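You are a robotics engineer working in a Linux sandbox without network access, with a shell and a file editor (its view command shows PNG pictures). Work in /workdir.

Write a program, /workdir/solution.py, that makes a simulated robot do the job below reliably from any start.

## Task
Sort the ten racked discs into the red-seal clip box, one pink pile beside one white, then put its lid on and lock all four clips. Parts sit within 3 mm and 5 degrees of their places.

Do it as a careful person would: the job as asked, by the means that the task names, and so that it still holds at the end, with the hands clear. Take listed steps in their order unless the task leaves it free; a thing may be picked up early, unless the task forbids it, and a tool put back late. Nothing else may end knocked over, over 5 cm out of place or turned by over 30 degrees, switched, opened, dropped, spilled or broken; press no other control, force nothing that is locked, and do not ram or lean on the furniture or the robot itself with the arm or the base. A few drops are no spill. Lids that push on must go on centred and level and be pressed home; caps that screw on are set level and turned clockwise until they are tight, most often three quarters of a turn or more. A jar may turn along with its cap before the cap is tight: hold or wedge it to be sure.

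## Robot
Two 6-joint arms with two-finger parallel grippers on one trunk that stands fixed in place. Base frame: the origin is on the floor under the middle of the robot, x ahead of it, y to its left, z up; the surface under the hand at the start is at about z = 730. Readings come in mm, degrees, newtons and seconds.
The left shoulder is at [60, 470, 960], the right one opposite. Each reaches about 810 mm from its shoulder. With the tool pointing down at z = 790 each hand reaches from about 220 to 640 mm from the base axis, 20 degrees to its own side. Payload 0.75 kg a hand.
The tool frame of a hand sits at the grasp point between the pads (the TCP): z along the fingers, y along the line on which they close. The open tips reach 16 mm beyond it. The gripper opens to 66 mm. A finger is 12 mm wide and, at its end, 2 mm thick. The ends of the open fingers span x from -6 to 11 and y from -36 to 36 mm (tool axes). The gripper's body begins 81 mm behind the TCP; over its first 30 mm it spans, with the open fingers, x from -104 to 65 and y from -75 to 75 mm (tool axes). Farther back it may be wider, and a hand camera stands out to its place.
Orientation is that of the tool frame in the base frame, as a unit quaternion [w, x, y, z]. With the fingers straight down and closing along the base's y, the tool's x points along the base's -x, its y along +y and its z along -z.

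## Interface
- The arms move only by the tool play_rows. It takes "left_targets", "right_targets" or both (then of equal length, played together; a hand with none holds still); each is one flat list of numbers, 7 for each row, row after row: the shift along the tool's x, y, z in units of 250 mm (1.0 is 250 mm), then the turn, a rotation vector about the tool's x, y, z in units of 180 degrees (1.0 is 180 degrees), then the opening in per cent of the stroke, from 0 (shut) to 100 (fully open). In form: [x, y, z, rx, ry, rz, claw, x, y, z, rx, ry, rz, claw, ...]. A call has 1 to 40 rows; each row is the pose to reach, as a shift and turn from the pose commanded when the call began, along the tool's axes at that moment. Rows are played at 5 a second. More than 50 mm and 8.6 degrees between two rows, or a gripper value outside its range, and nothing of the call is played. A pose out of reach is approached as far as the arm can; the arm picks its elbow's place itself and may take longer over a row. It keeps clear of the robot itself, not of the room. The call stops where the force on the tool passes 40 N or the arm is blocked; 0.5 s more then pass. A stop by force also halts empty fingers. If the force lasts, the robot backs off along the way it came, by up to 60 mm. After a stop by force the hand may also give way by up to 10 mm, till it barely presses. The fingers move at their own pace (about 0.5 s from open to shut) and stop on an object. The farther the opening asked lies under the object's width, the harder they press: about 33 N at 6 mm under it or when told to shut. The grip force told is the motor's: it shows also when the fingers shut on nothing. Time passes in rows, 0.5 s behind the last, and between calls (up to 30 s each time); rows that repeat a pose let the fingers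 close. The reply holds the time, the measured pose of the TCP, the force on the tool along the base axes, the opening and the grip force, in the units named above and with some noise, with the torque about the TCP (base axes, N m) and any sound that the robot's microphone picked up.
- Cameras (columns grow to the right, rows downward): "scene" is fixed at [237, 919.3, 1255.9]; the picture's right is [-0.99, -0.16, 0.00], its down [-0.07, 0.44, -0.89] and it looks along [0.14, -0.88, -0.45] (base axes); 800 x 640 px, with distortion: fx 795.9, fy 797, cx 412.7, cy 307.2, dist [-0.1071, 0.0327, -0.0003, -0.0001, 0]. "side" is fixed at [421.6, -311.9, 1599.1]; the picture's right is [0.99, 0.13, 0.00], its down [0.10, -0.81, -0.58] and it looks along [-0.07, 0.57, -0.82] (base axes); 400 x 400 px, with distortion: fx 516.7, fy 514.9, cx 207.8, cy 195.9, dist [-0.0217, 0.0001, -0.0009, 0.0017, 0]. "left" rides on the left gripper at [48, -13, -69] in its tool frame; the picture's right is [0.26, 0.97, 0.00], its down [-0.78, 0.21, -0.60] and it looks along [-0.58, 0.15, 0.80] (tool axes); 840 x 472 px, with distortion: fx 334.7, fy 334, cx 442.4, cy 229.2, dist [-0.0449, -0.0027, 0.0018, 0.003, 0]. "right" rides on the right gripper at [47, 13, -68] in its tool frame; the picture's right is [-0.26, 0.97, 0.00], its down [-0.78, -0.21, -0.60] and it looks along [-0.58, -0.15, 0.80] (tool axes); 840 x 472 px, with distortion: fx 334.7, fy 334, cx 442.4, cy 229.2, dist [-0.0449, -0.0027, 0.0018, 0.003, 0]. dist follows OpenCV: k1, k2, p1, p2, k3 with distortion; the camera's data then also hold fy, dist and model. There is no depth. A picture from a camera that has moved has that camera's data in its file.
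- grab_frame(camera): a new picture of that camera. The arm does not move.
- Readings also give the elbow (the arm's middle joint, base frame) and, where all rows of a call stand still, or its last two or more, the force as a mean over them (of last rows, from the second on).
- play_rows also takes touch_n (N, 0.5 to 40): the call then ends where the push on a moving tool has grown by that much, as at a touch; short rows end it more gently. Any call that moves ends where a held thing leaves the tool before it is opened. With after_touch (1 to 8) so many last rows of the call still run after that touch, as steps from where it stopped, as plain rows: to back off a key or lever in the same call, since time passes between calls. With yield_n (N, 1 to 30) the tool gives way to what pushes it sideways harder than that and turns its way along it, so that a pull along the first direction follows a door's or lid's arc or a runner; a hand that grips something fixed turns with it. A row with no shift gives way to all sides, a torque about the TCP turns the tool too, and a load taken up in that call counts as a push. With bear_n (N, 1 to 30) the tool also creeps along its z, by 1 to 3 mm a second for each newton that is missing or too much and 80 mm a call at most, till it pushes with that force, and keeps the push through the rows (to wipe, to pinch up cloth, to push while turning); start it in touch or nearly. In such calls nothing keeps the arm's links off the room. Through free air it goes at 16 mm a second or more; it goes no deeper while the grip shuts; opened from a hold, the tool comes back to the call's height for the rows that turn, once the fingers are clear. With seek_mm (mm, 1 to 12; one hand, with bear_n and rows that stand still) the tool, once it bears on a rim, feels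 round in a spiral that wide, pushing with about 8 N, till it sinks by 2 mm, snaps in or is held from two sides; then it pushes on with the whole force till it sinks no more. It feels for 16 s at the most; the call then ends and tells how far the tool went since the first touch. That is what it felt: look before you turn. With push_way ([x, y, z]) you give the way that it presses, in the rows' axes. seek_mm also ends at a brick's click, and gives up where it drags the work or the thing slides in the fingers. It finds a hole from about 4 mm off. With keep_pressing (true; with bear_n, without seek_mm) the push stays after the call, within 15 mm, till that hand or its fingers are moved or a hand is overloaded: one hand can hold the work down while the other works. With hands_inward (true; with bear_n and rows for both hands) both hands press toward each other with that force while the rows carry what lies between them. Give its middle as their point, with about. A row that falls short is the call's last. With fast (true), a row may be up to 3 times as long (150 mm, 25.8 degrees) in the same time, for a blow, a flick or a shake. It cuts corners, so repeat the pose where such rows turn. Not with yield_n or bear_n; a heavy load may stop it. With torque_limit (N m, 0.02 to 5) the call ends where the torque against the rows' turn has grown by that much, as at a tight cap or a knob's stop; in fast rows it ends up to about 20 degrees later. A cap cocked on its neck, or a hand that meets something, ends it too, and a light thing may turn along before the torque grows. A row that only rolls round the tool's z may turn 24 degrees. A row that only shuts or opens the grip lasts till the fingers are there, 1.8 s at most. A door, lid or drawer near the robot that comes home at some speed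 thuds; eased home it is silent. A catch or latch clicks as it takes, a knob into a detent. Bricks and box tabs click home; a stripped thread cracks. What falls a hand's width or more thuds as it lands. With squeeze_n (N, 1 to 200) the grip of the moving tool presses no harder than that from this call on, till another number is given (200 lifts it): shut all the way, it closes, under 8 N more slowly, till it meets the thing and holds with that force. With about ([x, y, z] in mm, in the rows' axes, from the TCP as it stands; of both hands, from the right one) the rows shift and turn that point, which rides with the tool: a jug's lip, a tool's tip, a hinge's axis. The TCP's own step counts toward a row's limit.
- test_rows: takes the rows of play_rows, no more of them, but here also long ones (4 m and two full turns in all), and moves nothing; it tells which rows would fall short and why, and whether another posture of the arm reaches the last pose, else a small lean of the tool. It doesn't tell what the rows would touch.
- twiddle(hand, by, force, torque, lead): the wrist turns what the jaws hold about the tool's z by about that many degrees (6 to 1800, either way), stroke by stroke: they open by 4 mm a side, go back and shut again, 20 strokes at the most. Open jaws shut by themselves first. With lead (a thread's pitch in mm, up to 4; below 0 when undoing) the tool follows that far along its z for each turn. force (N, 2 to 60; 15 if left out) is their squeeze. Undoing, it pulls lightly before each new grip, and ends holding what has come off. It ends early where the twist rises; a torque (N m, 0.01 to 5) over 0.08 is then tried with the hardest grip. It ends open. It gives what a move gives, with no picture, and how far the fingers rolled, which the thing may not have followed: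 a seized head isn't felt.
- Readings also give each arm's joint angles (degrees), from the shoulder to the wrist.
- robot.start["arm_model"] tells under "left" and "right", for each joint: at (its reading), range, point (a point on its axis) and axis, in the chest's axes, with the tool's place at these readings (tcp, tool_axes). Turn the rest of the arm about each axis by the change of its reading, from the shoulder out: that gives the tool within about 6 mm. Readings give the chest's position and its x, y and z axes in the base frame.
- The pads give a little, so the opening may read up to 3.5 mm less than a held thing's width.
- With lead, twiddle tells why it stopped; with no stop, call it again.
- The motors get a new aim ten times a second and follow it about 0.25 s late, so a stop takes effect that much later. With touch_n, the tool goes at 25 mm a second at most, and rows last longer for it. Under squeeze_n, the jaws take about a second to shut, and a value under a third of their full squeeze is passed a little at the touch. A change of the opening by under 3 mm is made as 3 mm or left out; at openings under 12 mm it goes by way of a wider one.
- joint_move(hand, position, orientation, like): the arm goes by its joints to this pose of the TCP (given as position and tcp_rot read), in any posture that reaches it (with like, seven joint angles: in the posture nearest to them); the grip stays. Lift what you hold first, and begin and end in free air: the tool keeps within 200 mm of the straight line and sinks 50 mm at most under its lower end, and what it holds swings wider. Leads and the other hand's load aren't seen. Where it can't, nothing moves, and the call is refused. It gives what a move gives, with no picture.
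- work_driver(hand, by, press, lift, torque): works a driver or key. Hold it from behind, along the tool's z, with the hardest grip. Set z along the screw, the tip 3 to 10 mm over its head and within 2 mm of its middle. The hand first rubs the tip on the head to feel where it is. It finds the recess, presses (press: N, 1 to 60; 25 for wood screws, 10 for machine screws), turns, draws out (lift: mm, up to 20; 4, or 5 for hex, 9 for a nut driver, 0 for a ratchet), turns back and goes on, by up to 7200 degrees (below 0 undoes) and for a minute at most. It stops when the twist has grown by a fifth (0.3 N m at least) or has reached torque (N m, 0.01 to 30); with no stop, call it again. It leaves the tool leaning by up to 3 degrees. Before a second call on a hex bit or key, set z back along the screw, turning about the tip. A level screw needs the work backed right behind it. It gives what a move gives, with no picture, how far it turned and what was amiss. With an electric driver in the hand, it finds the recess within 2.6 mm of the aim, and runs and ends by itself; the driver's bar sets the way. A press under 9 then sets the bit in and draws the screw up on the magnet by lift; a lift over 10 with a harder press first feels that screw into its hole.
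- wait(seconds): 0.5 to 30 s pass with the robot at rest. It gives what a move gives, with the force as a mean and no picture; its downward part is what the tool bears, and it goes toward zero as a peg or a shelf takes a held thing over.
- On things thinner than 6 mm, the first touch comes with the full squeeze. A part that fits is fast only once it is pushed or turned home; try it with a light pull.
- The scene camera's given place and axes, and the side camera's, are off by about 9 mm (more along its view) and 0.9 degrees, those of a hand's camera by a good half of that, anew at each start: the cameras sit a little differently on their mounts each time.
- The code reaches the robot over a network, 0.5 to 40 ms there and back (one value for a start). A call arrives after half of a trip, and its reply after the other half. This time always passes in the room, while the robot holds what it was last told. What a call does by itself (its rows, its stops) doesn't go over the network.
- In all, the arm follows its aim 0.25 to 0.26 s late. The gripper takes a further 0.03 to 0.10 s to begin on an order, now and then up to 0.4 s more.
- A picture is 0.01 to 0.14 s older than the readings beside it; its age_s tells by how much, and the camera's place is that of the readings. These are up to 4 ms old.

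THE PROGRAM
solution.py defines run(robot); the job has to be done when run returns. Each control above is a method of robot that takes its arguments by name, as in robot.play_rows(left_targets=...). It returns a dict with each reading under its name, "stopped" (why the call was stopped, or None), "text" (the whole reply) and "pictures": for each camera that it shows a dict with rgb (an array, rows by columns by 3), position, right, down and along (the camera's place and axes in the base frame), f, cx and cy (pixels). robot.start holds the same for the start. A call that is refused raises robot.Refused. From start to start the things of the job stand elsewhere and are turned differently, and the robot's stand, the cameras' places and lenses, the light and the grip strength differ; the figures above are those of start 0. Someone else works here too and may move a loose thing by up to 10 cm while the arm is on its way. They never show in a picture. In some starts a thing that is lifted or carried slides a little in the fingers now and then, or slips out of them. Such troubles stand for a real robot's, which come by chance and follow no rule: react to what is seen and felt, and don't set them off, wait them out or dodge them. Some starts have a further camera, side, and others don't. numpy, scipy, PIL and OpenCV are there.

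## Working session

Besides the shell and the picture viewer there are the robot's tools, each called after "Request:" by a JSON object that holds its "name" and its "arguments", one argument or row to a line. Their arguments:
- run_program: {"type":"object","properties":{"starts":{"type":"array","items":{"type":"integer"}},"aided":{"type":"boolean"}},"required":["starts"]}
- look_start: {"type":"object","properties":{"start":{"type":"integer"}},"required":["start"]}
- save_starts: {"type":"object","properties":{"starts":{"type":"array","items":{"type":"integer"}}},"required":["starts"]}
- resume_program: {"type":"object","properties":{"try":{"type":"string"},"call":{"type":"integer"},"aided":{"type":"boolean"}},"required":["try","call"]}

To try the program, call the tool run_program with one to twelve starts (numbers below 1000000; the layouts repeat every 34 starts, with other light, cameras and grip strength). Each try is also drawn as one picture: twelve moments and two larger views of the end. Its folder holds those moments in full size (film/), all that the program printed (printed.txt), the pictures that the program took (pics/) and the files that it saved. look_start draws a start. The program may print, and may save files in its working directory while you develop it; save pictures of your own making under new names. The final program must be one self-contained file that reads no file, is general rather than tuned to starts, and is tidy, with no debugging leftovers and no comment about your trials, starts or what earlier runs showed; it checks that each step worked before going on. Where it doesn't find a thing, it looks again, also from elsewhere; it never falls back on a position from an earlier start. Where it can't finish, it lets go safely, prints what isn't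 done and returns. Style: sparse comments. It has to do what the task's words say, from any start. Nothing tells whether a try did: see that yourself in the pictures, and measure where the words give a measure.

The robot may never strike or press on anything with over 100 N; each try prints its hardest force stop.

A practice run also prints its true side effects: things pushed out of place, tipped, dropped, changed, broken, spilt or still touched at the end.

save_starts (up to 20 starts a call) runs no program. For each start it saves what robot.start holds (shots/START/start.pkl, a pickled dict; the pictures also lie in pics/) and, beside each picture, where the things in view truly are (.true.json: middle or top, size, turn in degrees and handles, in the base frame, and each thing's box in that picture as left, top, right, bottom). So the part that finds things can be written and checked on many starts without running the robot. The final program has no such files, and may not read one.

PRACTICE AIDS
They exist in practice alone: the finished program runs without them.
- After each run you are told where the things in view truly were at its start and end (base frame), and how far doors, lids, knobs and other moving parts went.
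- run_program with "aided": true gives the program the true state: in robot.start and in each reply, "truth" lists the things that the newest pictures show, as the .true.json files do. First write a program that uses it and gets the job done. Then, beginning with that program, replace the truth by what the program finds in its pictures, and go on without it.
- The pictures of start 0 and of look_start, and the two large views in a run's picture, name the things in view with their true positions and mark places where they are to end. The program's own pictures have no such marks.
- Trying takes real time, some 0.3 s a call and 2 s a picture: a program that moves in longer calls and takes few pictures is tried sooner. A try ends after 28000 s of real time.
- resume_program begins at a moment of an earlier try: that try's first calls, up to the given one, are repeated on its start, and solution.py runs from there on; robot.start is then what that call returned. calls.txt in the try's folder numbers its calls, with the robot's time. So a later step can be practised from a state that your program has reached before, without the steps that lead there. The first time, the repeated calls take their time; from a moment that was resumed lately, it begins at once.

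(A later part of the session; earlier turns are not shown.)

```bash
cd /workdir; cat dev/src/60_job.py
```

```text
# ------------------------------------------------------------------- grips

BITE = 11.0
PICKING, LOWERING, PINCHING = 20.0, 28.0, 26.0
FLAP_ARC = ((12, -11), (9.5, -12.5), (7, -13.5), (5, -14), (3, -14.5), (1, -14.5))
SURVEY = (("left", 430, 230), ("left", 440, 60), ("left", 360, 20), ("left", 360, 200),
          ("right", 430, -70), ("right", 400, 50))
PILE_END = {"pink": 0, "white": 180}


def up(height):
    return shift(0, 0, height)


def disc_grip(D, flip, lean):
    return D @ spin(0, 0, flip) @ spin(0, lean, 0) @ up(DISC_R - BITE) @ DOWN @ shift(*-TIP)


def leaning(pile, way, tilt):
    """The frame at the top of a disc that stands on the pile's edge, by the end wall if way is 0.

    Its z runs down the disc, and its y out of the upper face.
    """
    return pile @ spin(0, 0, way) @ shift(DISC_R - 0.8, 0, 0) @ spin(0, -tilt, 0) @ up(2 * DISC_R) @ spin(0, 0, -90) @ DOWN


def disc_release(pile, height, way, tilt, flip):
    return (pile @ shift(-0.15 * height, 0, height + 1.5) @ inv(pile)
            @ leaning(pile, way, tilt) @ up(DISC_R) @ spin(0, 0, flip))


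def letting_down(pile, slope, way, tilt, flip):
    """The tool's pose, opened to LOWERING, at which the disc's top rests on the lower finger at this slope."""
    top = pose(leaning(pile, way, tilt)[:3, :3], leaning(pile, way, 90 - slope)[:3, 3])
    return top @ shift(0, LOWERING / 2, 8) @ spin(0, 0, flip) @ shift(*-TIP)


def lid_grip(end, side, flip, lean):
    """A pinch across a corner of the lid's ridge, in the lid's frame, with the outer finger the lower."""
    corner = level(72.8 * end, 45.3 * side, 4.8 * abs(np.sin(np.radians(lean))) - 2.0, np.degrees(np.arctan2(side, end)))
    return corner @ spin(0, 7, 0) @ spin(0, 0, flip) @ DOWN @ spin(0, lean, 0) @ shift(*-TIP)


def hooked(corner, height, pull):
    """The lid over its seat, with the held corner at this height and the opposite one bearing on the rim."""
    far, rise = -np.r_[corner * (LID - 7), 0], (height + 4) / 2
    tilt = np.degrees([-rise / (2 * far[1]), rise / (2 * far[0]), 0])
    return shift(*far + (*pull * corner, -4)) @ spin(*tilt) @ shift(*-far)


def straddle(k, outer, inner, along, flip, lean):
    """The tool's pose in the lid's frame, and its opening, with one tip on the lid and one on flap k.

    The tips' places are measured outward from the flap's hinge.
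    """
    out, down = outer[0] - inner, -2 - outer[1]
    middle = shift(HINGE[k % 2] + inner + out / 2, along, -2 - down / 2)
    roll = spin(0, np.degrees(np.arctan2(down, out)), 0) @ up(4.8 * abs(np.sin(np.radians(lean))))
    tool = spin(0, 0, flip) @ DOWN @ spin(0, lean, 0) @ shift(*-TIP)
    return spin(0, 0, 90 * k) @ middle @ roll @ tool, np.hypot(out, down)


# --------------------------------------------------------------------- job

class Job(Body):
    """The job as a series of steps, each chosen from the state that the last one left."""

    def __init__(self, robot):
        super().__init__(robot)
        self.counts = {"pink": 0, "white": 0}
        self.open_clips = {k: 0 for k in range(4)}
        self.lid_on = False
        self.lost = True
        self.last = self.arms["left"]

    def next_step(self):
        world = self.world
        if self.lost:
            return self.survey
        if isinstance(world.disc.parent, Arm):
            return self.lay_disc
        if world.racked:
            return self.pick_disc
        if isinstance(world.lid.parent, Arm):
            return self.lay_lid
        if not self.lid_on:
            return self.pick_lid
        return self.lock_clip if self.open_clips else None

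    def progress(self):
        return sum(self.counts.values()) + self.lid_on - len(self.open_clips)

    def work(self):
        for arm in self.arms.values():
            self.calibrate(arm)
        best, idle = self.progress(), 0
        while self.next_step() and idle < 14:
            try:
                self.next_step()()
            except Trouble as trouble:
                print("Trying again:", trouble)
                self.withdraw()
            idle = 0 if self.progress() > best else idle + 1
            best = max(best, self.progress())
            for arm in self.arms.values():
                arm.whim = 1.5 * max(idle - 2, 0)
        for arm in self.arms.values():
            self.park(arm)

    def withdraw(self):
        world = self.world
        for arm in self.arms.values():
            if arm.pose[2, 3] < 880:
                with contextlib.suppress(Trouble):
                    self.straight(arm, up(50) @ arm.pose, step=10)
        if not isinstance(world.disc.parent, Arm):
            world.drop_disc()

    # Finding things

    def calibrate(self, arm):
        """Finds how the hand's camera sits, from its own fingers against the wall."""
        best = 0, arm.given_mount
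        for y, tilt in ((300, 35), (200, 45), (380, 25)):
            self.go(arm, shift(380, y * np.sign(arm.shoulder[1]), 1050) @ DOWN @ spin(0, -tilt, 0))
            shots = []
            for opening in (22, 44, 66):
                self.grip(arm, opening, 4)
                shots.append((View(arm.side, self.robot.grab_frame(camera=arm.side)["pictures"][arm.side]), arm.opening))
            mount, share = fit_mount(shots, arm.given_mount)
            best = max(best, (share, mount), key=lambda fit: fit[0])
            if share > 0.78:
                break
        self.world.place(self.world.cameras[arm.side], best[1], parent=arm)

    def look(self, arm):
        """Takes a picture, and seeks what is no longer in its place. Returns the things seen."""
        world, view = self.world, self.picture(arm.side)
        held = self.held(arm)
        if held:
            world.doubt(held, 0.03 * SLIDING[held.kind])
        seen = world.update(view)
        if held and held not in seen and world.follow_slide(view, held):
            seen.append(held)
        for thing in (world.lid, *world.racks, world.box):
            if thing in seen or thing.parent is not None:
                continue
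            if thing.local is None:
                found = (thing is world.lid or world.lid.local is not None) and world.find(view, thing)
            else:
                found = (thing.visible >= 50 or self.lost) and world.find(view, thing, thing.pose)
            if found:
                seen.append(thing)
        self.view = view
        return seen

    def viewpoint(self, arm, target, distance, R, opening, tried=()):
        """A free pose, turned about as by R, from which the hand's camera looks down on the target."""
        world, options = self.world, []
        aside = -0.6 * np.sign(world.lid.local[1, 3]) if world.lid.parent is arm else 0
        for tilt, yaw in itertools.product(grid(*[(-30, -15, 0, 15, 30)] * 2, (0,)), range(0, 360, 30)):
            T = sighting(turn(tilt) @ turn(yaw * Z) @ R, world.cameras[arm.side].local, target, distance, aside)
            slant = np.degrees(np.arccos(np.clip(-T[2, 2], -1, 1)))
            cost = norm(tilt) / 10 + min(yaw, 360 - yaw) / 10 + max(slant - 15, 0) / 4
            options.append((cost + 15 * sum(gap(T, old)[1] < 45 for old in tried), [T], T))
        best = choose(arm, self.room(arm), options, max(arm.opening, opening or 0), need=8, ample=20)

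    def survey(self):
        """Looks over the whole table with both hands."""
        world, views, seen = self.world, [], set()
        wanted = {thing for thing in world.things[:4] if thing.parent is None}
        for distance, yaw in ((420, 0), (360, 30), (450, -30)):
            for side, x, y in SURVEY:
                arm = self.arms[side]
                opening = None if self.held(arm) else STROKE
                T = self.viewpoint(arm, (x, y, TABLE), distance, turn(yaw * Z) @ DOWN[:3, :3], opening)
                if T is not None:
                    self.travel(arm, T, opening)
                    now = self.look(arm)
                    seen.update(now)
                    views += [self.view] * (world.lid in now)
            if wanted <= seen:
                break
        else:
            raise Trouble("not everything was found on the table")
        self.lost = False
        if world.block_pose is None:
            world.block_pose = world.lid.pose @ up(-LID_ON_BLOCK)
            world.wall = table_edge(views, world.lid.pose) or world.lid.pose[0, 3] + 75

    def sight(self, arm, thing, R, opening=None):
        """Looks at a thing from above with the tool turned about as by R; if need be, from other places."""
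        tried = []
        for distance in (220, 290, 360, 260):
            target = thing.pose[:3, 3] + (BOX[2] if thing is self.world.box else 0) * Z
            T = self.viewpoint(arm, target, distance, R, opening, tried)
            if T is not None:
                tried.append(T)
                self.travel(arm, T, opening)
                seen = self.look(arm)
                if thing in seen and thing.count >= 35:
                    return seen
        self.lost = True
        raise Trouble(f"the {thing.kind} is not where it was")

    def arrive(self, arm, goal, thing, opening=None, signs=()):
        """Travels to goal(), over a thing, and makes sure that the thing is still there."""
        aimed = goal()
        self.travel(arm, aimed, opening)
        if not {thing, *signs} & set(self.look(arm)):
            self.sight(arm, thing, aimed[:3, :3])
            if gap(aimed, goal())[0] < 15:
                self.travel(arm, goal())
                self.look(arm)
        if gap(aimed, goal())[0] >= 15:
            raise Trouble(f"the {thing.kind} has moved")

    def approach(self, arm, goal, heights, wanted=()):
        """Comes down to goal(0) in stages, and corrects the aim from a picture at each."""
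        for height in heights:
            self.straight(arm, goal(height), step=10)
            self.nudge(arm, goal(height), within=1.2, tries=2)
            aimed, seen = goal(height), self.look(arm)
            if wanted and not set(wanted) & set(seen):
                raise Trouble(f"the {wanted[0].kind} was lost from sight")
            if gap(aimed, goal(height))[0] > 8:
                raise Trouble("the aim has shifted")
        self.nudge(arm, goal(heights[-1]))

    # Discs

    def pile_frame(self, colour):
        """The frame on top of a pile, with x toward its end of the box."""
        return spin(0, 0, PILE_END[colour]) @ shift(PILE_X, 0, BOX_FLOOR + DISC_PITCH * self.counts[colour])

    def plan_pick(self, arm, room, D):
        options = []
        for plan in itertools.product((0, 180), range(-70, 71, 10)):
            G = disc_grip(D, *plan)
            options.append((abs(plan[1]) / 15, [G, up(75) @ G], plan))
        return choose(arm, room, options, PICKING, need=3)

    def plan_lay(self, arm, colour, held):
        pile, options = self.world.box.pose @ self.pile_frame(colour), []
        for plan in itertools.product((0, -15, 15, -30, 30), range(0, 41, 8), (0, 180)):
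            poses = [disc_release(pile, h, *plan) @ inv(held) for h in (75, 0)] + [letting_down(pile, 16, *plan)]
            options.append((abs(plan[0]) / 3 + abs(plan[1] - 26) / 6, poses, plan))
        return choose(arm, Room(self.world), options, (2, 2, LOWERING), need=2, ample=7)

    def choose_disc(self):
        world, choices, room = self.world, [], Room(self.world)
        lays = {(arm, colour): self.plan_lay(arm, colour, shift(*TIP + (DISC_R - BITE) * Z))
                for arm in self.arms.values() for colour in self.counts}
        for arm, disc in itertools.product(self.arms.values(), world.racked):
            pick, lay = self.plan_pick(arm, room, disc.rack.pose @ disc.seat), lays[arm, disc.colour]
            if pick:
                choices.append((pick[0] + (lay[0] if lay else 30) + 4 * (arm is not self.last), arm, disc, pick[1]))
        if not choices:
            raise Trouble("no arm reaches a disc")
        return min(choices, key=lambda choice: choice[0])[1:]

    def take_disc(self, arm):
        self.grip(arm, 0, 4)
        centre = (inv(arm.pose) @ self.world.disc.pose)[:3, 3] * (1, 0, 1)
        self.world.place(self.world.disc, shift(*centre), (1.5, 0.4, 1.0, 0.6, 0.01, 0.6), arm)

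    def pick_disc(self):
        world = self.world
        arm, disc, plan = self.choose_disc()
        self.last, world.current = arm, disc
        world.place(world.disc, disc.seat, (1.5, 1, 0.5, 1.5, 0.01, 0.8), disc.rack)

        def goal(height=75):
            return up(height) @ disc_grip(world.disc.pose, *plan)

        self.arrive(arm, goal, disc.rack, PICKING, [world.disc])
        self.approach(arm, goal, (28, 0), [world.disc])
        self.take_disc(arm)
        world.racked.remove(disc)
        self.straight(arm, up(30) @ arm.pose, step=7, rest=0)
        self.straight(arm, up(45) @ arm.pose, step=20, rest=2)
        if world.disc not in self.look(arm) and arm.opening < 0.1:
            world.racked.append(disc)
            world.drop_disc()
            raise Trouble("the fingers came up empty")

    def hand_over(self, giver):
        """Passes the disc to the other hand, in the air between the two."""
        world, choices = self.world, []
        taker = next(arm for arm in self.arms.values() if arm is not giver)
        sign, room = np.sign(giver.shoulder[1]), Room(world)
        held = shift(*world.disc.local[:3, 3])
        for y, yaw in itertools.product((-40, 0, 40), (-15, 0, 15)):
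            centre = level(360, y, 930, 90 + yaw)
            gives = [(0, [T], T) for T in (centre @ spin(0, 60 * sign, 0) @ spin(0, 0, flip) @ DOWN @ inv(held)
                                           for flip in (0, 180))]
            takes = [(0, [G, G @ up(-70)], G) for G in (disc_grip(centre, 0, -60 * sign),
                                                        disc_grip(centre, 180, 60 * sign))]
            give, take = choose(giver, room, gives, 26), choose(taker, room, takes, 30)
            if give and take:
                choices.append((give[0] + take[0], give[1], take[1]))
        if not choices:
            raise Trouble("the hands cannot meet")
        _, give, take = min(choices, key=lambda choice: choice[0])
        grip = inv(give @ world.disc.local) @ take
        self.travel(giver, give)
        self.look(giver)

        def goal(back):
            return world.disc.pose @ grip @ up(-back)

        self.go(taker, goal(70), 30)
        self.look(taker)
        self.approach(taker, goal, (30, 0), [world.disc])
        self.take_disc(taker)
        self.grip(giver, 26)
        self.straight(giver, giver.pose @ up(-60), step=12)
        self.look(taker)

    def lay_disc(self):
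        world = self.world
        arm, colour = world.disc.parent, world.current.colour
        best = self.plan_lay(arm, colour, world.disc.local)
        if not best:
            return self.hand_over(arm)

        def goal(height=75):
            return disc_release(world.box.pose @ self.pile_frame(colour), height, *best[1]) @ inv(world.disc.local)

        self.arrive(arm, goal, world.box)
        if world.current.colour != colour:
            return
        self.approach(arm, goal, (20, 0))
        R = arm.pose[:3, :3]
        self.grip(arm, 9, 2)
        world.drop_disc()
        pile = world.box.pose @ self.pile_frame(colour)
        rise = DISC_PITCH * (max(self.counts.values()) - self.counts[colour])
        world.place(world.piles[colour], self.pile_frame(colour) @ up(DISC_T / 2) @ spin(90, 0, 0),
                    (3, 0.2, 3, 0.2, 0.01, 0.2), world.box)
        self.counts[colour] += 1
        slopes = np.linspace(74 - best[1][1], np.degrees(np.arcsin((13 + rise) / (2 * DISC_R))), 6)
        self.straight(arm, *[letting_down(pile, slope, *best[1]) for slope in slopes], step=6, opening=LOWERING)
        back = arm.pose @ up(-14)
        self.straight(arm, back, step=5, rest=0)
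        self.straight(arm, up(60) @ back, step=20)
        self.sight(arm, world.box, R, STROKE)

    # Lid

    def lid_seat(self, half_turn):
        return self.world.box.pose @ spin(0, 0, half_turn) @ up(LID_ON_BOX)

    def lid_misfit(self):
        """How far the lid's highest corner lies above its seat."""
        corners = grid((-1, 1), (-1, 1), (0,)) * (*LID - 5, 1)
        return apply(self.world.lid.pose, corners)[:, 2].max() - TABLE - LID_ON_BOX

    def plan_seating(self, arm, room, held):
        corner, options = np.sign(apply(inv(held), TIP)[:2]), []
        for half_turn in (0, 180):
            low, high = (self.lid_seat(half_turn) @ hooked(corner, h, 0) @ inv(held) for h in (3, 20))
            options.append((0, [low, high, up(35) @ high], (half_turn, corner)))
        return choose(arm, room, options, PINCHING)

    def plan_lid(self, arm):
        world, options = self.world, []
        rooms = Room(world, [world.lid, world.box]), Room(world, [world.lid])
        for plan in itertools.product((1, -1), (1, -1), (90, -90), range(-30, 31, 10)):
            grip = lid_grip(*plan)
            cost = abs(plan[3]) / 3 + 8 * (inv(grip)[1, 3] * arm.given_mount[1, 3] > 0)
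            G = world.lid.pose @ grip
            pick = choose(arm, rooms[int(world.lid.height < TABLE + BOX[2])], [(cost, [G, up(50) @ G], 0)], PINCHING)
            lay = pick and self.plan_seating(arm, rooms[0], inv(grip))
            if lay:
                options.append((pick[0] + lay[0], arm, plan))
        return options

    def pick_lid(self):
        world = self.world
        options = [option for arm in self.arms.values() for option in self.plan_lid(arm)]
        if not options:
            raise Trouble("no arm reaches both the lid and the box")
        _, arm, plan = min(options, key=lambda option: option[0])

        def goal(height=50):
            return up(height) @ world.lid.pose @ lid_grip(*plan)

        self.arrive(arm, goal, world.lid, PINCHING)
        self.approach(arm, goal, (24, 9), [world.lid])
        for height in (5, 2, 0):
            self.nudge(arm, goal(height), within=0.3, tries=1)
        self.send(arm, [arm.command] * 6, [23, 20, 17, 0, 0, 0])
        if not 8 < arm.opening < 20:
            self.grip(arm, PINCHING)
            raise Trouble("the fingers missed the lid's ridge")
        self.lid_slides(arm)
        world.box.tracked = True
        self.straight(arm, up(15) @ arm.pose, step=4, rest=0)
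        self.straight(arm, up(40) @ arm.pose, step=10, rest=2)
        self.look(arm)

    def lid_slides(self, arm):
        """The lid is in the fingers, and may have turned about the pinch."""
        world = self.world
        local = inv(arm.pose) @ world.lid.pose
        world.place(world.lid, local, (0.3,) * 6, arm)
        A = adjoint(shift(*-TIP) @ local)
        world.cover[world.block[world.lid], world.block[world.lid]] += A @ np.diag(np.square((1.5, 0.8, 0.6, 4, 4, 3))) @ A.T

    def lay_lid(self):
        """Hooks the lid's far corner over the rim, draws it back against the box and lets the rest down."""
        world = self.world
        arm = world.lid.parent
        best = self.plan_seating(arm, Room(world, [world.box]), world.lid.local)
        if not best:
            raise Trouble("the box is out of the arm's reach")
        half_turn, corner = best[1]

        def goal(lift, height=20, pull=-3.5):
            return up(lift) @ self.lid_seat(half_turn) @ hooked(corner, height, pull) @ inv(world.lid.local)

        before = world.box.pose
        self.sight(arm, world.box, goal(0, 3)[:3, :3])
        if gap(before, world.box.pose)[0] > 10:
            raise Trouble("the box has moved")
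        self.travel(arm, goal(35))
        self.look(arm)
        self.approach(arm, goal, (16,), [world.lid])
        for stage in ((8, 20, -3.5), (0, 20, -3.5), (0, 20, 3), (0, 12, 3.7), (0, 7, 4.2), (0, 3, 4.5)):
            self.straight(arm, goal(*stage), step=3)
            self.nudge(arm, goal(*stage), within=0.8, tries=1)
        self.grip(arm, PINCHING - 2)
        world.place(world.lid, self.lid_seat(half_turn) @ shift(*3.5 * corner, 1), (3, 3, 3, 2, 2, 2))
        world.doubt(world.box, 4 * RESTING)
        world.lid.height, world.box.tracked = TABLE + LID_ON_BOX, False
        for pile in world.piles.values():
            pile.tracked = False
        self.straight(arm, up(40) @ arm.pose, step=8)
        for yaw in (0, 60):
            self.sight(arm, world.lid, turn(yaw * Z) @ arm.pose[:3, :3], STROKE)
        if self.lid_misfit() > 1.8:
            raise Trouble("the lid is not seated")
        self.lid_on = True
        world.place(world.lid, level(*world.lid.pose[:2, 3], world.lid.height, heading(world.lid.pose)), RESTING)
        world.place(world.box, up(-LID_ON_BOX), parent=world.lid)

    # Clips

    def plan_clip(self, arm, k):
        L, options = self.world.lid.pose, []
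        spread = FLAP_HALF[k % 2] - 22
        for plan in itertools.product((-36, -48), (0, -spread, spread), (90, -90), range(-40, 41, 10)):
            (first, opening), (last, _) = (straddle(k, outer, *plan) for outer in (FLAP_ARC[0], FLAP_ARC[-1]))
            cost = (-36 - plan[0]) / 6 + abs(plan[1]) / 8 + abs(plan[3]) / 5
            options.append((cost, [L @ last, L @ first, up(45) @ L @ first], plan))
        return choose(arm, Room(self.world, [self.world.lid, self.world.box]), options, 55)

    def lock_clip(self):
        """One finger holds the lid down while the other folds the flap and squeezes it home."""
        world = self.world
        plans = {(arm, k): self.plan_clip(arm, k) for arm in self.arms.values() for k in self.open_clips}
        choices = [(best[0] + 4 * (arm is not self.last) + 20 * self.open_clips[k], arm, k, best[1])
                   for (arm, k), best in plans.items() if best]
        if not choices:
            raise Trouble("no arm reaches a clip")
        _, arm, k, plan = min(choices, key=lambda choice: choice[0])
        self.last = arm
        grips, widths = zip(*(straddle(k, outer, *plan) for outer in FLAP_ARC))

        def goal(height=45):
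            return up(height) @ world.lid.pose @ grips[0]

        self.arrive(arm, goal, world.lid, widths[0])
        self.approach(arm, goal, (22,), [world.lid])
        self.straight(arm, goal(0), step=4)
        press = min(13 + 5 * self.open_clips[k], 23)
        clicks, self.open_clips[k] = self.clicks, self.open_clips[k] + 1
        outward, commands = (world.lid.pose @ spin(0, 0, 90 * k))[:3, 0], []
        for grip, push in zip(grips, np.linspace(0, 0.25, len(grips))):
            q = arm.aim(world.lid.pose @ grip)
            commands.append(q - arm.lags(q).mean(0) + arm.lean(q, TIP, -press * (Z + push * outward)))
        with contextlib.suppress(Trouble):
            self.send(arm, commands[:1] * 2 + commands + commands[-1:] * 6,
                      [*widths[:1] * 2, *widths, *widths[-1] - np.array([3, 6, 6, 9, 9, 9])], pressing=True)
        q = arm.aim(world.lid.pose @ grips[2])
        self.send(arm, [arm.command] + [q - arm.lags(q).mean(0)] * 2, [widths[0]] * 3, pressing=True)
        self.straight(arm, up(45) @ arm.pose, step=9)
        world.doubt(world.lid, 3 * RESTING)
        if self.clicks == clicks:
            raise Trouble("a clip did not click")
        del self.open_clips[k]


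def run(robot):
    Job(robot).work()
```

```bash
cd /workdir; cat dev/src/00_head.py dev/src/20_arm.py dev/src/40_plan.py dev/src/50_robot.py
```

```text
"""Sort the racked discs into the clip box, put its lid on and lock the clips.

Lengths are in mm, angles in degrees, poses are 4 x 4 matrices.
"""
import contextlib
import itertools

import cv2
import numpy as np
from scipy.linalg import block_diag
from scipy.ndimage import maximum_filter1d
from scipy.spatial import ConvexHull
from scipy.spatial.transform import Rotation

inv, norm = np.linalg.inv, np.linalg.norm
X, Y, Z = np.eye(3)
RNG = np.random.default_rng(0)
SIDES = ("left", "right")
TABLE = 730.0
BENCH_EDGE, BENCH_TOP = 185.0, 835.0

DISC_R, DISC_T, DISC_PITCH = 35.0, 1.2, 1.5
SLOTS = (-72.0, -36.0, 0.0, 36.0, 72.0)
RACK = np.array([41.2, 90.3, 27.5])
DISC_IN_RACK = 45.0
BOX = np.array([79.5, 52.0, 60.0])
BOX_FLOOR = 2.2
PILE_X = 35.3
# The lid's frame lies in the plane of its seal.
LID = np.array([82.5, 55.0])
LID_ON_BLOCK, LID_ON_BOX = 48.25, 63.6
BLOCK = np.array([45.0, 25.0, 45.0])
HINGE = np.array([83.0, 54.4])
FLAP_HALF, FLAP_LENGTH = (28.7, 52.5), 21.0


class Trouble(Exception):
    """A step could not be done."""


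# ---------------------------------------------------------------- geometry

def turn(v):
    return Rotation.from_rotvec(np.radians(v)).as_matrix()


def rotvec(R):
    return Rotation.from_matrix(R[:3, :3]).as_rotvec(degrees=True)


def pose(R=np.eye(3), p=(0, 0, 0)):
    T = np.eye(4)
    T[:3, :3], T[:3, 3] = R, p
    return T


def shift(x, y, z):
    return pose(p=(x, y, z))


def spin(x, y, z):
    return pose(turn((x, y, z)))


def twist(v):
    return pose(turn(v[3:]), v[:3])


def untwist(T):
    return np.r_[T[:3, 3], rotvec(T)]


def apply(T, P):
    return np.asarray(P, float) @ T[:3, :3].T + T[:3, 3]


def unit(v):
    return v / (norm(v, axis=-1, keepdims=True) + 1e-12)


def heading(T):
    return np.degrees(np.arctan2(T[1, 0], T[0, 0]))


def level(x, y, z, yaw):
    return pose(turn((0, 0, yaw)), (x, y, z))


def adjoint(T):
    """Turns a small motion of a frame into that of a frame which sits at T in it."""
    back, A = T[:3, :3].T, np.zeros((6, 6))
    A[:3, :3] = A[3:, 3:] = back
    A[:3, 3:] = back @ np.radians(np.cross(np.eye(3), T[:3, 3])).T
    return A


def blend(A, B, t):
    R = A[:3, :3] @ turn(t * rotvec(inv(A) @ B))
    return pose(R, A[:3, 3] + t * (B[:3, 3] - A[:3, 3]))


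def gap(A, B):
    return norm(A[:3, 3] - B[:3, 3]), norm(rotvec(inv(A) @ B))


def grid(*axes):
    return np.stack(np.meshgrid(*axes, indexing="ij"), -1).reshape(-1, len(axes)).astype(float)


def circle(radius, count):
    a = np.radians((np.arange(count) + 0.5) * 360 / count)
    return radius * np.c_[np.cos(a), 0 * a, np.sin(a)]


DOWN = spin(0, 180, 0)


# -------------------------------------------------------------------- arms

UPPER, FORE, HAND, KINK = np.hypot(300, 60), 300.0, 200.0, np.degrees(np.arctan2(60, 300))
STROKE = 66.0
JOINT_LOW = np.array([-170, -95, 22, -165, 14, -166])
JOINT_HIGH = np.array([170, 72 + KINK, 160, 165, 118, 166])
JOINT_MIDDLE = np.array([0, 30, 90, 0, 60, 0])
STIFFNESS = np.array([67, 250, 230, 30, 50, 8.0])
# Errors of the readings: joint offsets, joint gains, a shift of the tool, and a rest that varies with posture.
REST_DOUBT = np.array([0.07, 0.06, 0.07, 0.14, 0.14, 0.14])
ARM_DOUBT = np.r_[1.8, 1.2, 1.5, 3.5, 4.0, 3.0, [0.7] * 6, 0.7, 0.7, 3.0, REST_DOUBT]


def about(axis, angle):
    c, s = np.cos(np.radians(angle)), np.sin(np.radians(angle))
    return np.array([[c, 0, s], [0, 1, 0], [-s, 0, c]] if axis == "y" else [[c, -s, 0], [s, c, 0], [0, 0, 1]])


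class Arm:
    """Kinematics of one arm, and what is known of how it differs from its readings."""

    def __init__(self, side, start):
        self.side = side
        self.shoulder = np.add(start["chest position"], start["arm_model"][side]["point"][1])
        self.read(start)
        self.command = self.joints.copy()
        self.asked = self.opening
        self.given_mount = inv(self.forward(self.joints)) @ View(side, start["pictures"][side]).given
        self.error = np.zeros(len(ARM_DOUBT))
        self.trim = np.zeros((2, 6))
        self.in_step = False
        self.whim = 0.0

    def read(self, reply):
        w, x, y, z = reply[self.side + "_tcp_rot"]
        T = pose(Rotation.from_quat([x, y, z, w]).as_matrix(), reply[self.side + "_position"])
        self.joints = self.inverse(T)
        self.opening = reply[self.side + "_gripper_width"]
        self.force = np.array(reply[self.side + "_wrist_force"])

    def elbow(self, q):
        return self.shoulder + about("z", q[0]) @ about("y", q[1])[:, 2] * UPPER

    def forward(self, q):
        R = about("z", q[0]) @ about("y", q[1] + q[2])
        wrist = self.elbow(q) + R[:, 2] * FORE
        R = R @ about("z", q[3]) @ about("y", q[4]) @ about("z", q[5])
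        return pose(R, wrist + R[:, 2] * HAND)

    def inverse(self, T):
        """Joint angles with the elbow up; out of reach, those of the stretched arm."""
        w = T[:3, 3] - T[:3, 2] * HAND - self.shoulder
        waist, out = np.degrees(np.arctan2(w[1], w[0])), np.hypot(w[0], w[1])
        bend = np.arccos(np.clip((w @ w - UPPER ** 2 - FORE ** 2) / (2 * UPPER * FORE), -1, 1))
        lean = np.arctan2(out, w[2]) - np.arctan2(FORE * np.sin(bend), UPPER + FORE * np.cos(bend))
        M = (about("z", waist) @ about("y", np.degrees(lean + bend))).T @ T[:3, :3]
        return np.r_[waist, np.degrees([lean, bend, np.arctan2(M[1, 2], M[0, 2]),
                                        np.arccos(np.clip(M[2, 2], -1, 1)), np.arctan2(M[2, 1], -M[2, 0])])]

    def true_joints(self, q, error):
        return q + error[:6] + error[6:12] * np.radians(q - JOINT_MIDDLE) + error[15:]

    def true_pose(self, q):
        return self.forward(self.true_joints(q, self.error)) @ shift(*self.error[12:15])

    @property
    def pose(self):
        return self.true_pose(self.joints)

    def locate(self, change):
        """The tool's true pose with a change to the errors, and how it varies with them."""
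        error = self.error + change
        q, end = self.true_joints(self.joints, error), shift(*error[12:15])
        T = self.forward(q) @ end
        J = np.array([untwist(inv(T) @ self.forward(q + 0.01 * e) @ end) / 0.01 for e in np.eye(6)]).T
        return T, np.c_[J, J * np.radians(self.joints - JOINT_MIDDLE), np.eye(6, 3), J]

    def aim(self, T):
        """The readings at which the tool truly has pose T."""
        q = wanted = self.inverse(T @ shift(*-self.error[12:15]))
        for _ in range(2):
            q = q + wanted - self.true_joints(q, self.error)
        return q

    def reaches(self, q):
        return bool((q > JOINT_LOW).all() and (q < JOINT_HIGH).all())

    def lean(self, q, point, force):
        """What to add to the command so that a point of the tool presses with this force."""
        at = apply(self.forward(q), point)
        J = np.array([apply(self.forward(q + 0.01 * e), point) - at for e in np.eye(6)]) / np.radians(10)
        return np.degrees(J @ force / STIFFNESS)

    def lags(self, q):
        """How far each joint rests from its command after turning forward, and after turning back."""
        def energy(q):
            T = self.forward(q)
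            return 1.2 * self.elbow(q)[2] + 0.5 * apply(T, (0, 0, -HAND))[2] + 0.9 * apply(T, (-8, 0, -110))[2]

        rest = energy(q)
        load = np.array([rest - energy(q + 0.01 * e) for e in np.eye(6)]) / np.radians(0.01) / 300
        middle = np.array([0, 0.22, 0.16, 0, -0.05, 0]) + load * (0, 0.31, 0.21, 2.6, 1.5, 0)
        play = np.array([0.17, 0.4, 0.5, 0.25, 0.27, 0.2]) + load * (0, 0.13, 0, 0, 0, 0)
        return np.array([middle - play, middle + play]) + self.trim

    def commands(self, path):
        """Commands that lead the sticky joints along a path of readings."""
        q, command, out = self.joints.copy(), self.command.copy(), []
        for i, goal in enumerate(path):
            if i % 4 == 0 or i == len(path) - 1:
                lags = self.lags(goal)
            moves = abs(goal - q) > 0.03
            command = np.where(moves, goal - np.where(goal > q, lags[0], lags[1]), command)
            q = np.where(moves, goal, q)
            out.append(command)
        return out

    def rows(self, commands, openings):
        home = inv(self.forward(self.command))
        rows = []
        for q, opening in zip(commands, openings):
            step = untwist(home @ self.forward(q))
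            rows += [*step[:3] / 250, *step[3:] / 180, np.clip(100 * opening / STROKE, 0, 100)]
        return [float(v) for v in rows]


# ---------------------------------------------------------------- planning

class Solid:
    """A convex part that rides with the tool, and the extra room it should be given."""

    def __init__(self, points, room):
        hull = ConvexHull(points)
        self.points, self.room = hull.points[hull.vertices], room
        self.planes = np.unique(hull.equations.round(4), axis=0)

    def distance(self, P):
        return (P @ self.planes[:, :3].T + self.planes[:, 3]).max(1).min()


FINGER = [Solid(FINGER_HULLS[0], 0), Solid(np.vstack([FINGER_HULLS[1], grid((-28, 24), (2, 30), (-81,))]), 1)]
PALM = [Solid(grid((-22, 22), (-75, 75), (-111, -81)), 6),
        Solid(grid((-38, 38), (-36, 36), (-235, -111)), 6),
        Solid(np.vstack([grid((-125, -90), (-23, 23), (-150, -93)), grid((-20,), (-23, 23), (-150, -110))]), 6),
        Solid(grid((20, 68), (-30, 30), (-100, -62)), 4)]
LID_SHAPE = np.vstack([grid((-1, 1), (-1, 1), (-7.5, 3)) * (*half, 1) for half in
                       (LID, (HINGE[0] + FLAP_LENGTH, FLAP_HALF[0]), (FLAP_HALF[1], HINGE[1] + FLAP_LENGTH))])
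DISC_SHAPE = np.vstack([circle(DISC_R, 12) + Y, circle(DISC_R, 12) - Y])


def border(hx, hy, z, step):
    xs, ys = (np.linspace(-h, h, int(2 * h / step) + 2) for h in (hx, hy))
    return np.vstack([grid(xs, (-hy, hy), (z,)), grid((-hx, hx), ys, (z,))])


CLOUDS = {"rack": np.vstack([border(RACK[0] - d, RACK[1], RACK[2], 9) for d in (0, 20)]),
          "box": np.vstack([border(79, 51.5, 60, 5), border(74.4, 46.9, 60, 4), border(73.8, 46.3, 42, 9)]),
          "lid": np.vstack([border(*LID, 3, 7), border(HINGE[0] + FLAP_LENGTH, FLAP_HALF[0] - 8, 3, 9),
                            border(FLAP_HALF[1] - 10, HINGE[1] + FLAP_LENGTH, 3, 9)]),
          "block": border(*BLOCK, 7),
          "disc": np.vstack([circle(DISC_R, 40), circle(22, 14)])}


class Room:
    """What a hand must keep clear of, as the world stands now."""

    def __init__(self, world, skip=(), held=None):
        clouds = [grid((BENCH_EDGE,), np.arange(-500, 600, 10), (BENCH_TOP,))]
        clouds += [apply(t.pose, CLOUDS[t.kind]) for t in world.things[:4]
                   if t.local is not None and not isinstance(t.parent, Arm) and t not in skip]
        clouds += [apply(T, CLOUDS["disc"]) for disc, T in world.standing()
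                   if disc is not world.current or not isinstance(world.disc.parent, Arm)]
        if world.block_pose is not None:
            clouds.append(apply(world.block_pose, CLOUDS["block"]))
        self.points, self.wall = np.vstack(clouds), world.wall
        self.load = []
        if held is not None:
            self.load = [Solid(apply(held.local, LID_SHAPE if held.kind == "lid" else DISC_SHAPE), 0)]

    def clearance(self, T, opening):
        P = apply(inv(T), self.points)
        P = np.vstack([P[norm(P - (0, 0, -60), axis=1) < 230], (0, 0, 999)])
        least = np.inf
        for solids, sign, out in ((PALM + self.load, 1, 0), (FINGER, 1, opening / 2), (FINGER, -1, opening / 2)):
            mirror = np.array([1, sign, 1])
            for solid in solids:
                x, _, z = apply(T, (solid.points + out * Y) * mirror).T
                fixed = min((z - TABLE).min(), self.wall - x.max() - 3, np.maximum(x - BENCH_EDGE, z - BENCH_TOP).min())
                least = min(least, min(fixed, solid.distance(P * mirror - out * Y)) - solid.room)
        return least


def strain(arm, q):
    """How awkward a posture is, and how far it lies from the present one."""
    near_limit = np.maximum(14 - np.minimum(q - JOINT_LOW, JOINT_HIGH - q), 0).sum()
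    return 0.5 * near_limit + 0.02 * abs(q[3]) + 0.01 * abs(q[5]) + 0.008 * abs(q - arm.joints).sum()


def choose(arm, room, options, opening, need=2.0, ample=10.0):
    """The best of (cost, poses, plan) options that the arm reaches with room to spare: (cost, plan) or None."""
    ranked = []
    for cost, poses, plan in options:
        postures = []
        for T in poses:
            postures.append(arm.aim(T))
            if not arm.reaches(postures[-1]):
                break
        else:
            if abs(np.diff(postures, axis=0)).max(initial=0) < 60:
                cost += max(strain(arm, q) for q in postures) + arm.whim * RNG.random()
                ranked.append((cost, poses, plan))
    best = None
    for cost, poses, plan in sorted(ranked, key=lambda option: option[0]):
        if best and cost >= best[0]:
            break
        clearance = np.inf
        for T, width in zip(poses, np.broadcast_to(opening, len(poses))):
            clearance = min(clearance, room.clearance(T, width))
            if clearance < need:
                break
        cost += 10 * max(ample - clearance, 0) / (ample - need)
        if clearance >= need and (best is None or cost < best[0]):
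            best = cost, plan
    return best


def joint_path(arm, a, b, step=36.0):
    middle = arm.forward((a + b) / 2)
    length, angle = np.add(gap(arm.forward(a), middle), gap(middle, arm.forward(b)))
    n = int(max(2, np.ceil(length / step), np.ceil(angle / 6.5), np.ceil(abs(b - a).max() / 9)))
    return [a + (b - a) * i / n for i in range(1, n + 1)]


def raised(arm, q, height):
    T = arm.forward(q)
    inward = unit((arm.shoulder - T[:3, 3]) * (1, 1, 0))
    return np.clip(arm.inverse(shift(*height * (Z + 0.4 * inward)) @ T), JOINT_LOW, JOINT_HIGH)


def route(arm, room, goal, opening):
    """A path of readings to the goal, as low and direct as leaves room on the way."""
    start = arm.joints
    ends = [room.clearance(arm.true_pose(q), opening) for q in (start, goal)]
    best = None
    for first, last in ((0, 0), (40, 0), (0, 40), (40, 40), (90, 40), (40, 90), (90, 90), (150, 150), (230, 230)):
        stations = [start] + [raised(arm, q, h) for q, h in ((start, first), (goal, last)) if h] + [goal]
        path = [q for a, b in zip(stations, stations[1:]) for q in joint_path(arm, a, b)]
        spare = min(room.clearance(arm.true_pose(q), opening)
                    - min(24, ends[0] - 2 + 2 * (i + 1), ends[1] - 2 + 2 * (len(path) - 1 - i))
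                    for i, q in enumerate(path))
        if spare >= 0:
            return path
        if best is None or spare > best[0]:
            best = spare, path
    if best[0] < -14:
        raise Trouble("no clear way for the arm")
    return best[1]


def sighting(R, mount, target, distance, aside):
    """The tool's pose, turned by R, at which its camera sees the target clear of the fingers."""
    return pose(R, target - R @ (mount[:3, 3] * (1, 0, 1) + distance * unit(np.array([-0.36, aside, 1]))))


# ------------------------------------------------------- moving and looking

class Body:
    """Moves the arms and takes pictures, keeping the world estimate up to date."""

    def __init__(self, robot):
        self.robot = robot
        self.arms = {side: Arm(side, robot.start) for side in SIDES}
        self.world = World(self.arms)
        self.fixed = [name for name in ("scene", "side") if name in robot.start["pictures"]]
        self.parked = set()
        self.clicks = 0

    def take(self, reply):
        self.clicks += reply["text"].count("click")
        for arm in self.arms.values():
            before = arm.joints
            arm.read(reply)
            self.world.travelled(arm, arm.joints - before)

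    def send(self, arm, commands, openings, pressing=False, **options):
        """Plays joint commands; raises Trouble if the arm was stopped or fell short."""
        self.parked.discard(arm)
        reply = self.robot.play_rows(**{arm.side + "_targets": arm.rows(commands, openings)}, **options)
        self.take(reply)
        arm.command, arm.asked = commands[-1], openings[-1]
        resting = arm.joints - arm.lags(arm.joints).mean(0)
        length, angle = gap(arm.forward(resting), arm.forward(arm.command))
        if reply["stopped"] or (not pressing and (length > 22 or angle > 7)):
            arm.command, arm.in_step = arm.joints if reply["stopped"] else resting, False
            raise Trouble(f"the {arm.side} arm did not get there ({reply['stopped'] or 'it fell short'})")

    def resync(self, arm):
        """In free air, gives an absolute command, so that later rows start from a known pose."""
        command = arm.joints - arm.lags(arm.joints).mean(0)
        T = arm.forward(command)
        x, y, z, w = Rotation.from_matrix(T[:3, :3]).as_quat().tolist()
        try:
            self.take(self.robot.joint_move(hand=arm.side, position=T[:3, 3].tolist(), orientation=[w, x, y, z]))
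        except self.robot.Refused:
            return
        arm.command, arm.in_step = command, True

    def follow(self, arm, path, opening=None, rest=1):
        """Leads an arm along a path of readings."""
        commands = arm.commands(path)
        commands = dense(arm, [arm.command] + commands) + commands[-1:] * rest
        for i in range(0, len(commands), 40):
            part = commands[i:i + 40]
            self.send(arm, part, [arm.asked if opening is None else opening] * len(part))

    def straight(self, arm, *goals, step=12.0, **options):
        """Moves the tool straight through true poses, step mm a row."""
        path = []
        for start, goal in zip((arm.pose, *goals), goals):
            length, angle = gap(start, goal)
            n = int(max(1, np.ceil(length / step), np.ceil(angle / min(6, step / 2))))
            path += [arm.aim(blend(start, goal, i / n)) for i in range(1, n + 1)]
        if any(abs(b - a).max() > 35 or b[2] < 5 for a, b in zip([arm.joints] + path, path)):
            raise Trouble("a straight move is out of the arm's reach")
        self.follow(arm, path, **options)

    def nudge(self, arm, goal, within=0.6, tries=3):
        """Brings the tool to a true pose nearby, in free air, learning the joints' lag on the way."""
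        for _ in range(tries):
            before, wanted = arm.joints, arm.aim(goal)
            if norm(apply(arm.pose, TIP) - apply(goal, TIP)) < within and gap(arm.pose, goal)[1] < min(within, 0.6):
                return
            self.straight(arm, goal, step=6, rest=2)
            miss = np.clip(arm.joints - wanted, -0.6, 0.6) * (abs(wanted - before) > 0.03)
            share = np.where(wanted > before, [[0.8], [0.2]], [[0.2], [0.8]])
            arm.trim = np.clip(arm.trim + share * miss, -1.2, 1.2)

    def grip(self, arm, opening, rows=3):
        self.send(arm, [arm.command] * rows, [opening] * rows)

    def held(self, arm):
        return next((t for t in (self.world.disc, self.world.lid) if t.parent is arm), None)

    def room(self, arm, skip=()):
        return Room(self.world, skip, self.held(arm))

    def travel(self, arm, goal, opening=None):
        """Takes the tool to a true pose round whatever is in the way, the other arm parked."""
        for other in self.arms.values():
            if other is not arm:
                self.park(other)
        self.go(arm, goal, opening)

    def go(self, arm, goal, opening=None):
        if not arm.in_step:
            self.resync(arm)
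        wide = max(arm.opening, opening or 0)
        path = route(arm, self.room(arm), arm.aim(goal), wide)
        last = path[-1] - path[-2]
        self.follow(arm, path[:-1] + [path[-1] - share * last for share in (0.4, 0.12, 0)], opening, rest=2)

    def park(self, arm):
        if arm not in self.parked:
            self.go(arm, shift(250, arm.shoulder[1], 1080) @ DOWN)
            self.parked.add(arm)

    def picture(self, name):
        view = View(name, self.robot.grab_frame(camera=name)["pictures"][name])
        self.world.predict(view)
        for arm in self.arms.values():
            to_camera = inv(view.pose) @ arm.pose
            for hull, sign in itertools.product(FINGER_HULLS, (1, -1)):
                view.hide(apply(to_camera, (hull + arm.opening / 2 * Y) * (1, sign, 1)))
            if arm.side != name:
                for solid in PALM:
                    view.hide(apply(to_camera, solid.points))
                joints = (arm.shoulder - 100 * Z, arm.shoulder, arm.elbow(arm.joints), apply(arm.pose, -HAND * Z))
                for ends in zip(joints, joints[1:]):
                    view.hide(apply(inv(view.pose), np.vstack([end + grid(*[(-35, 35)] * 3) for end in ends])))
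        return view


def dense(arm, commands):
    """Fills in commands so that no row is too long; the first is left out."""
    out = []
    for a, b in zip(commands, commands[1:]):
        length, angle = gap(arm.forward(a), arm.forward(b))
        n = int(max(1, np.ceil(length / 44), np.ceil(angle / 7.8)))
        out += [b] if n == 1 else dense(arm, [a + (b - a) * i / n for i in range(n + 1)])
    return out
```

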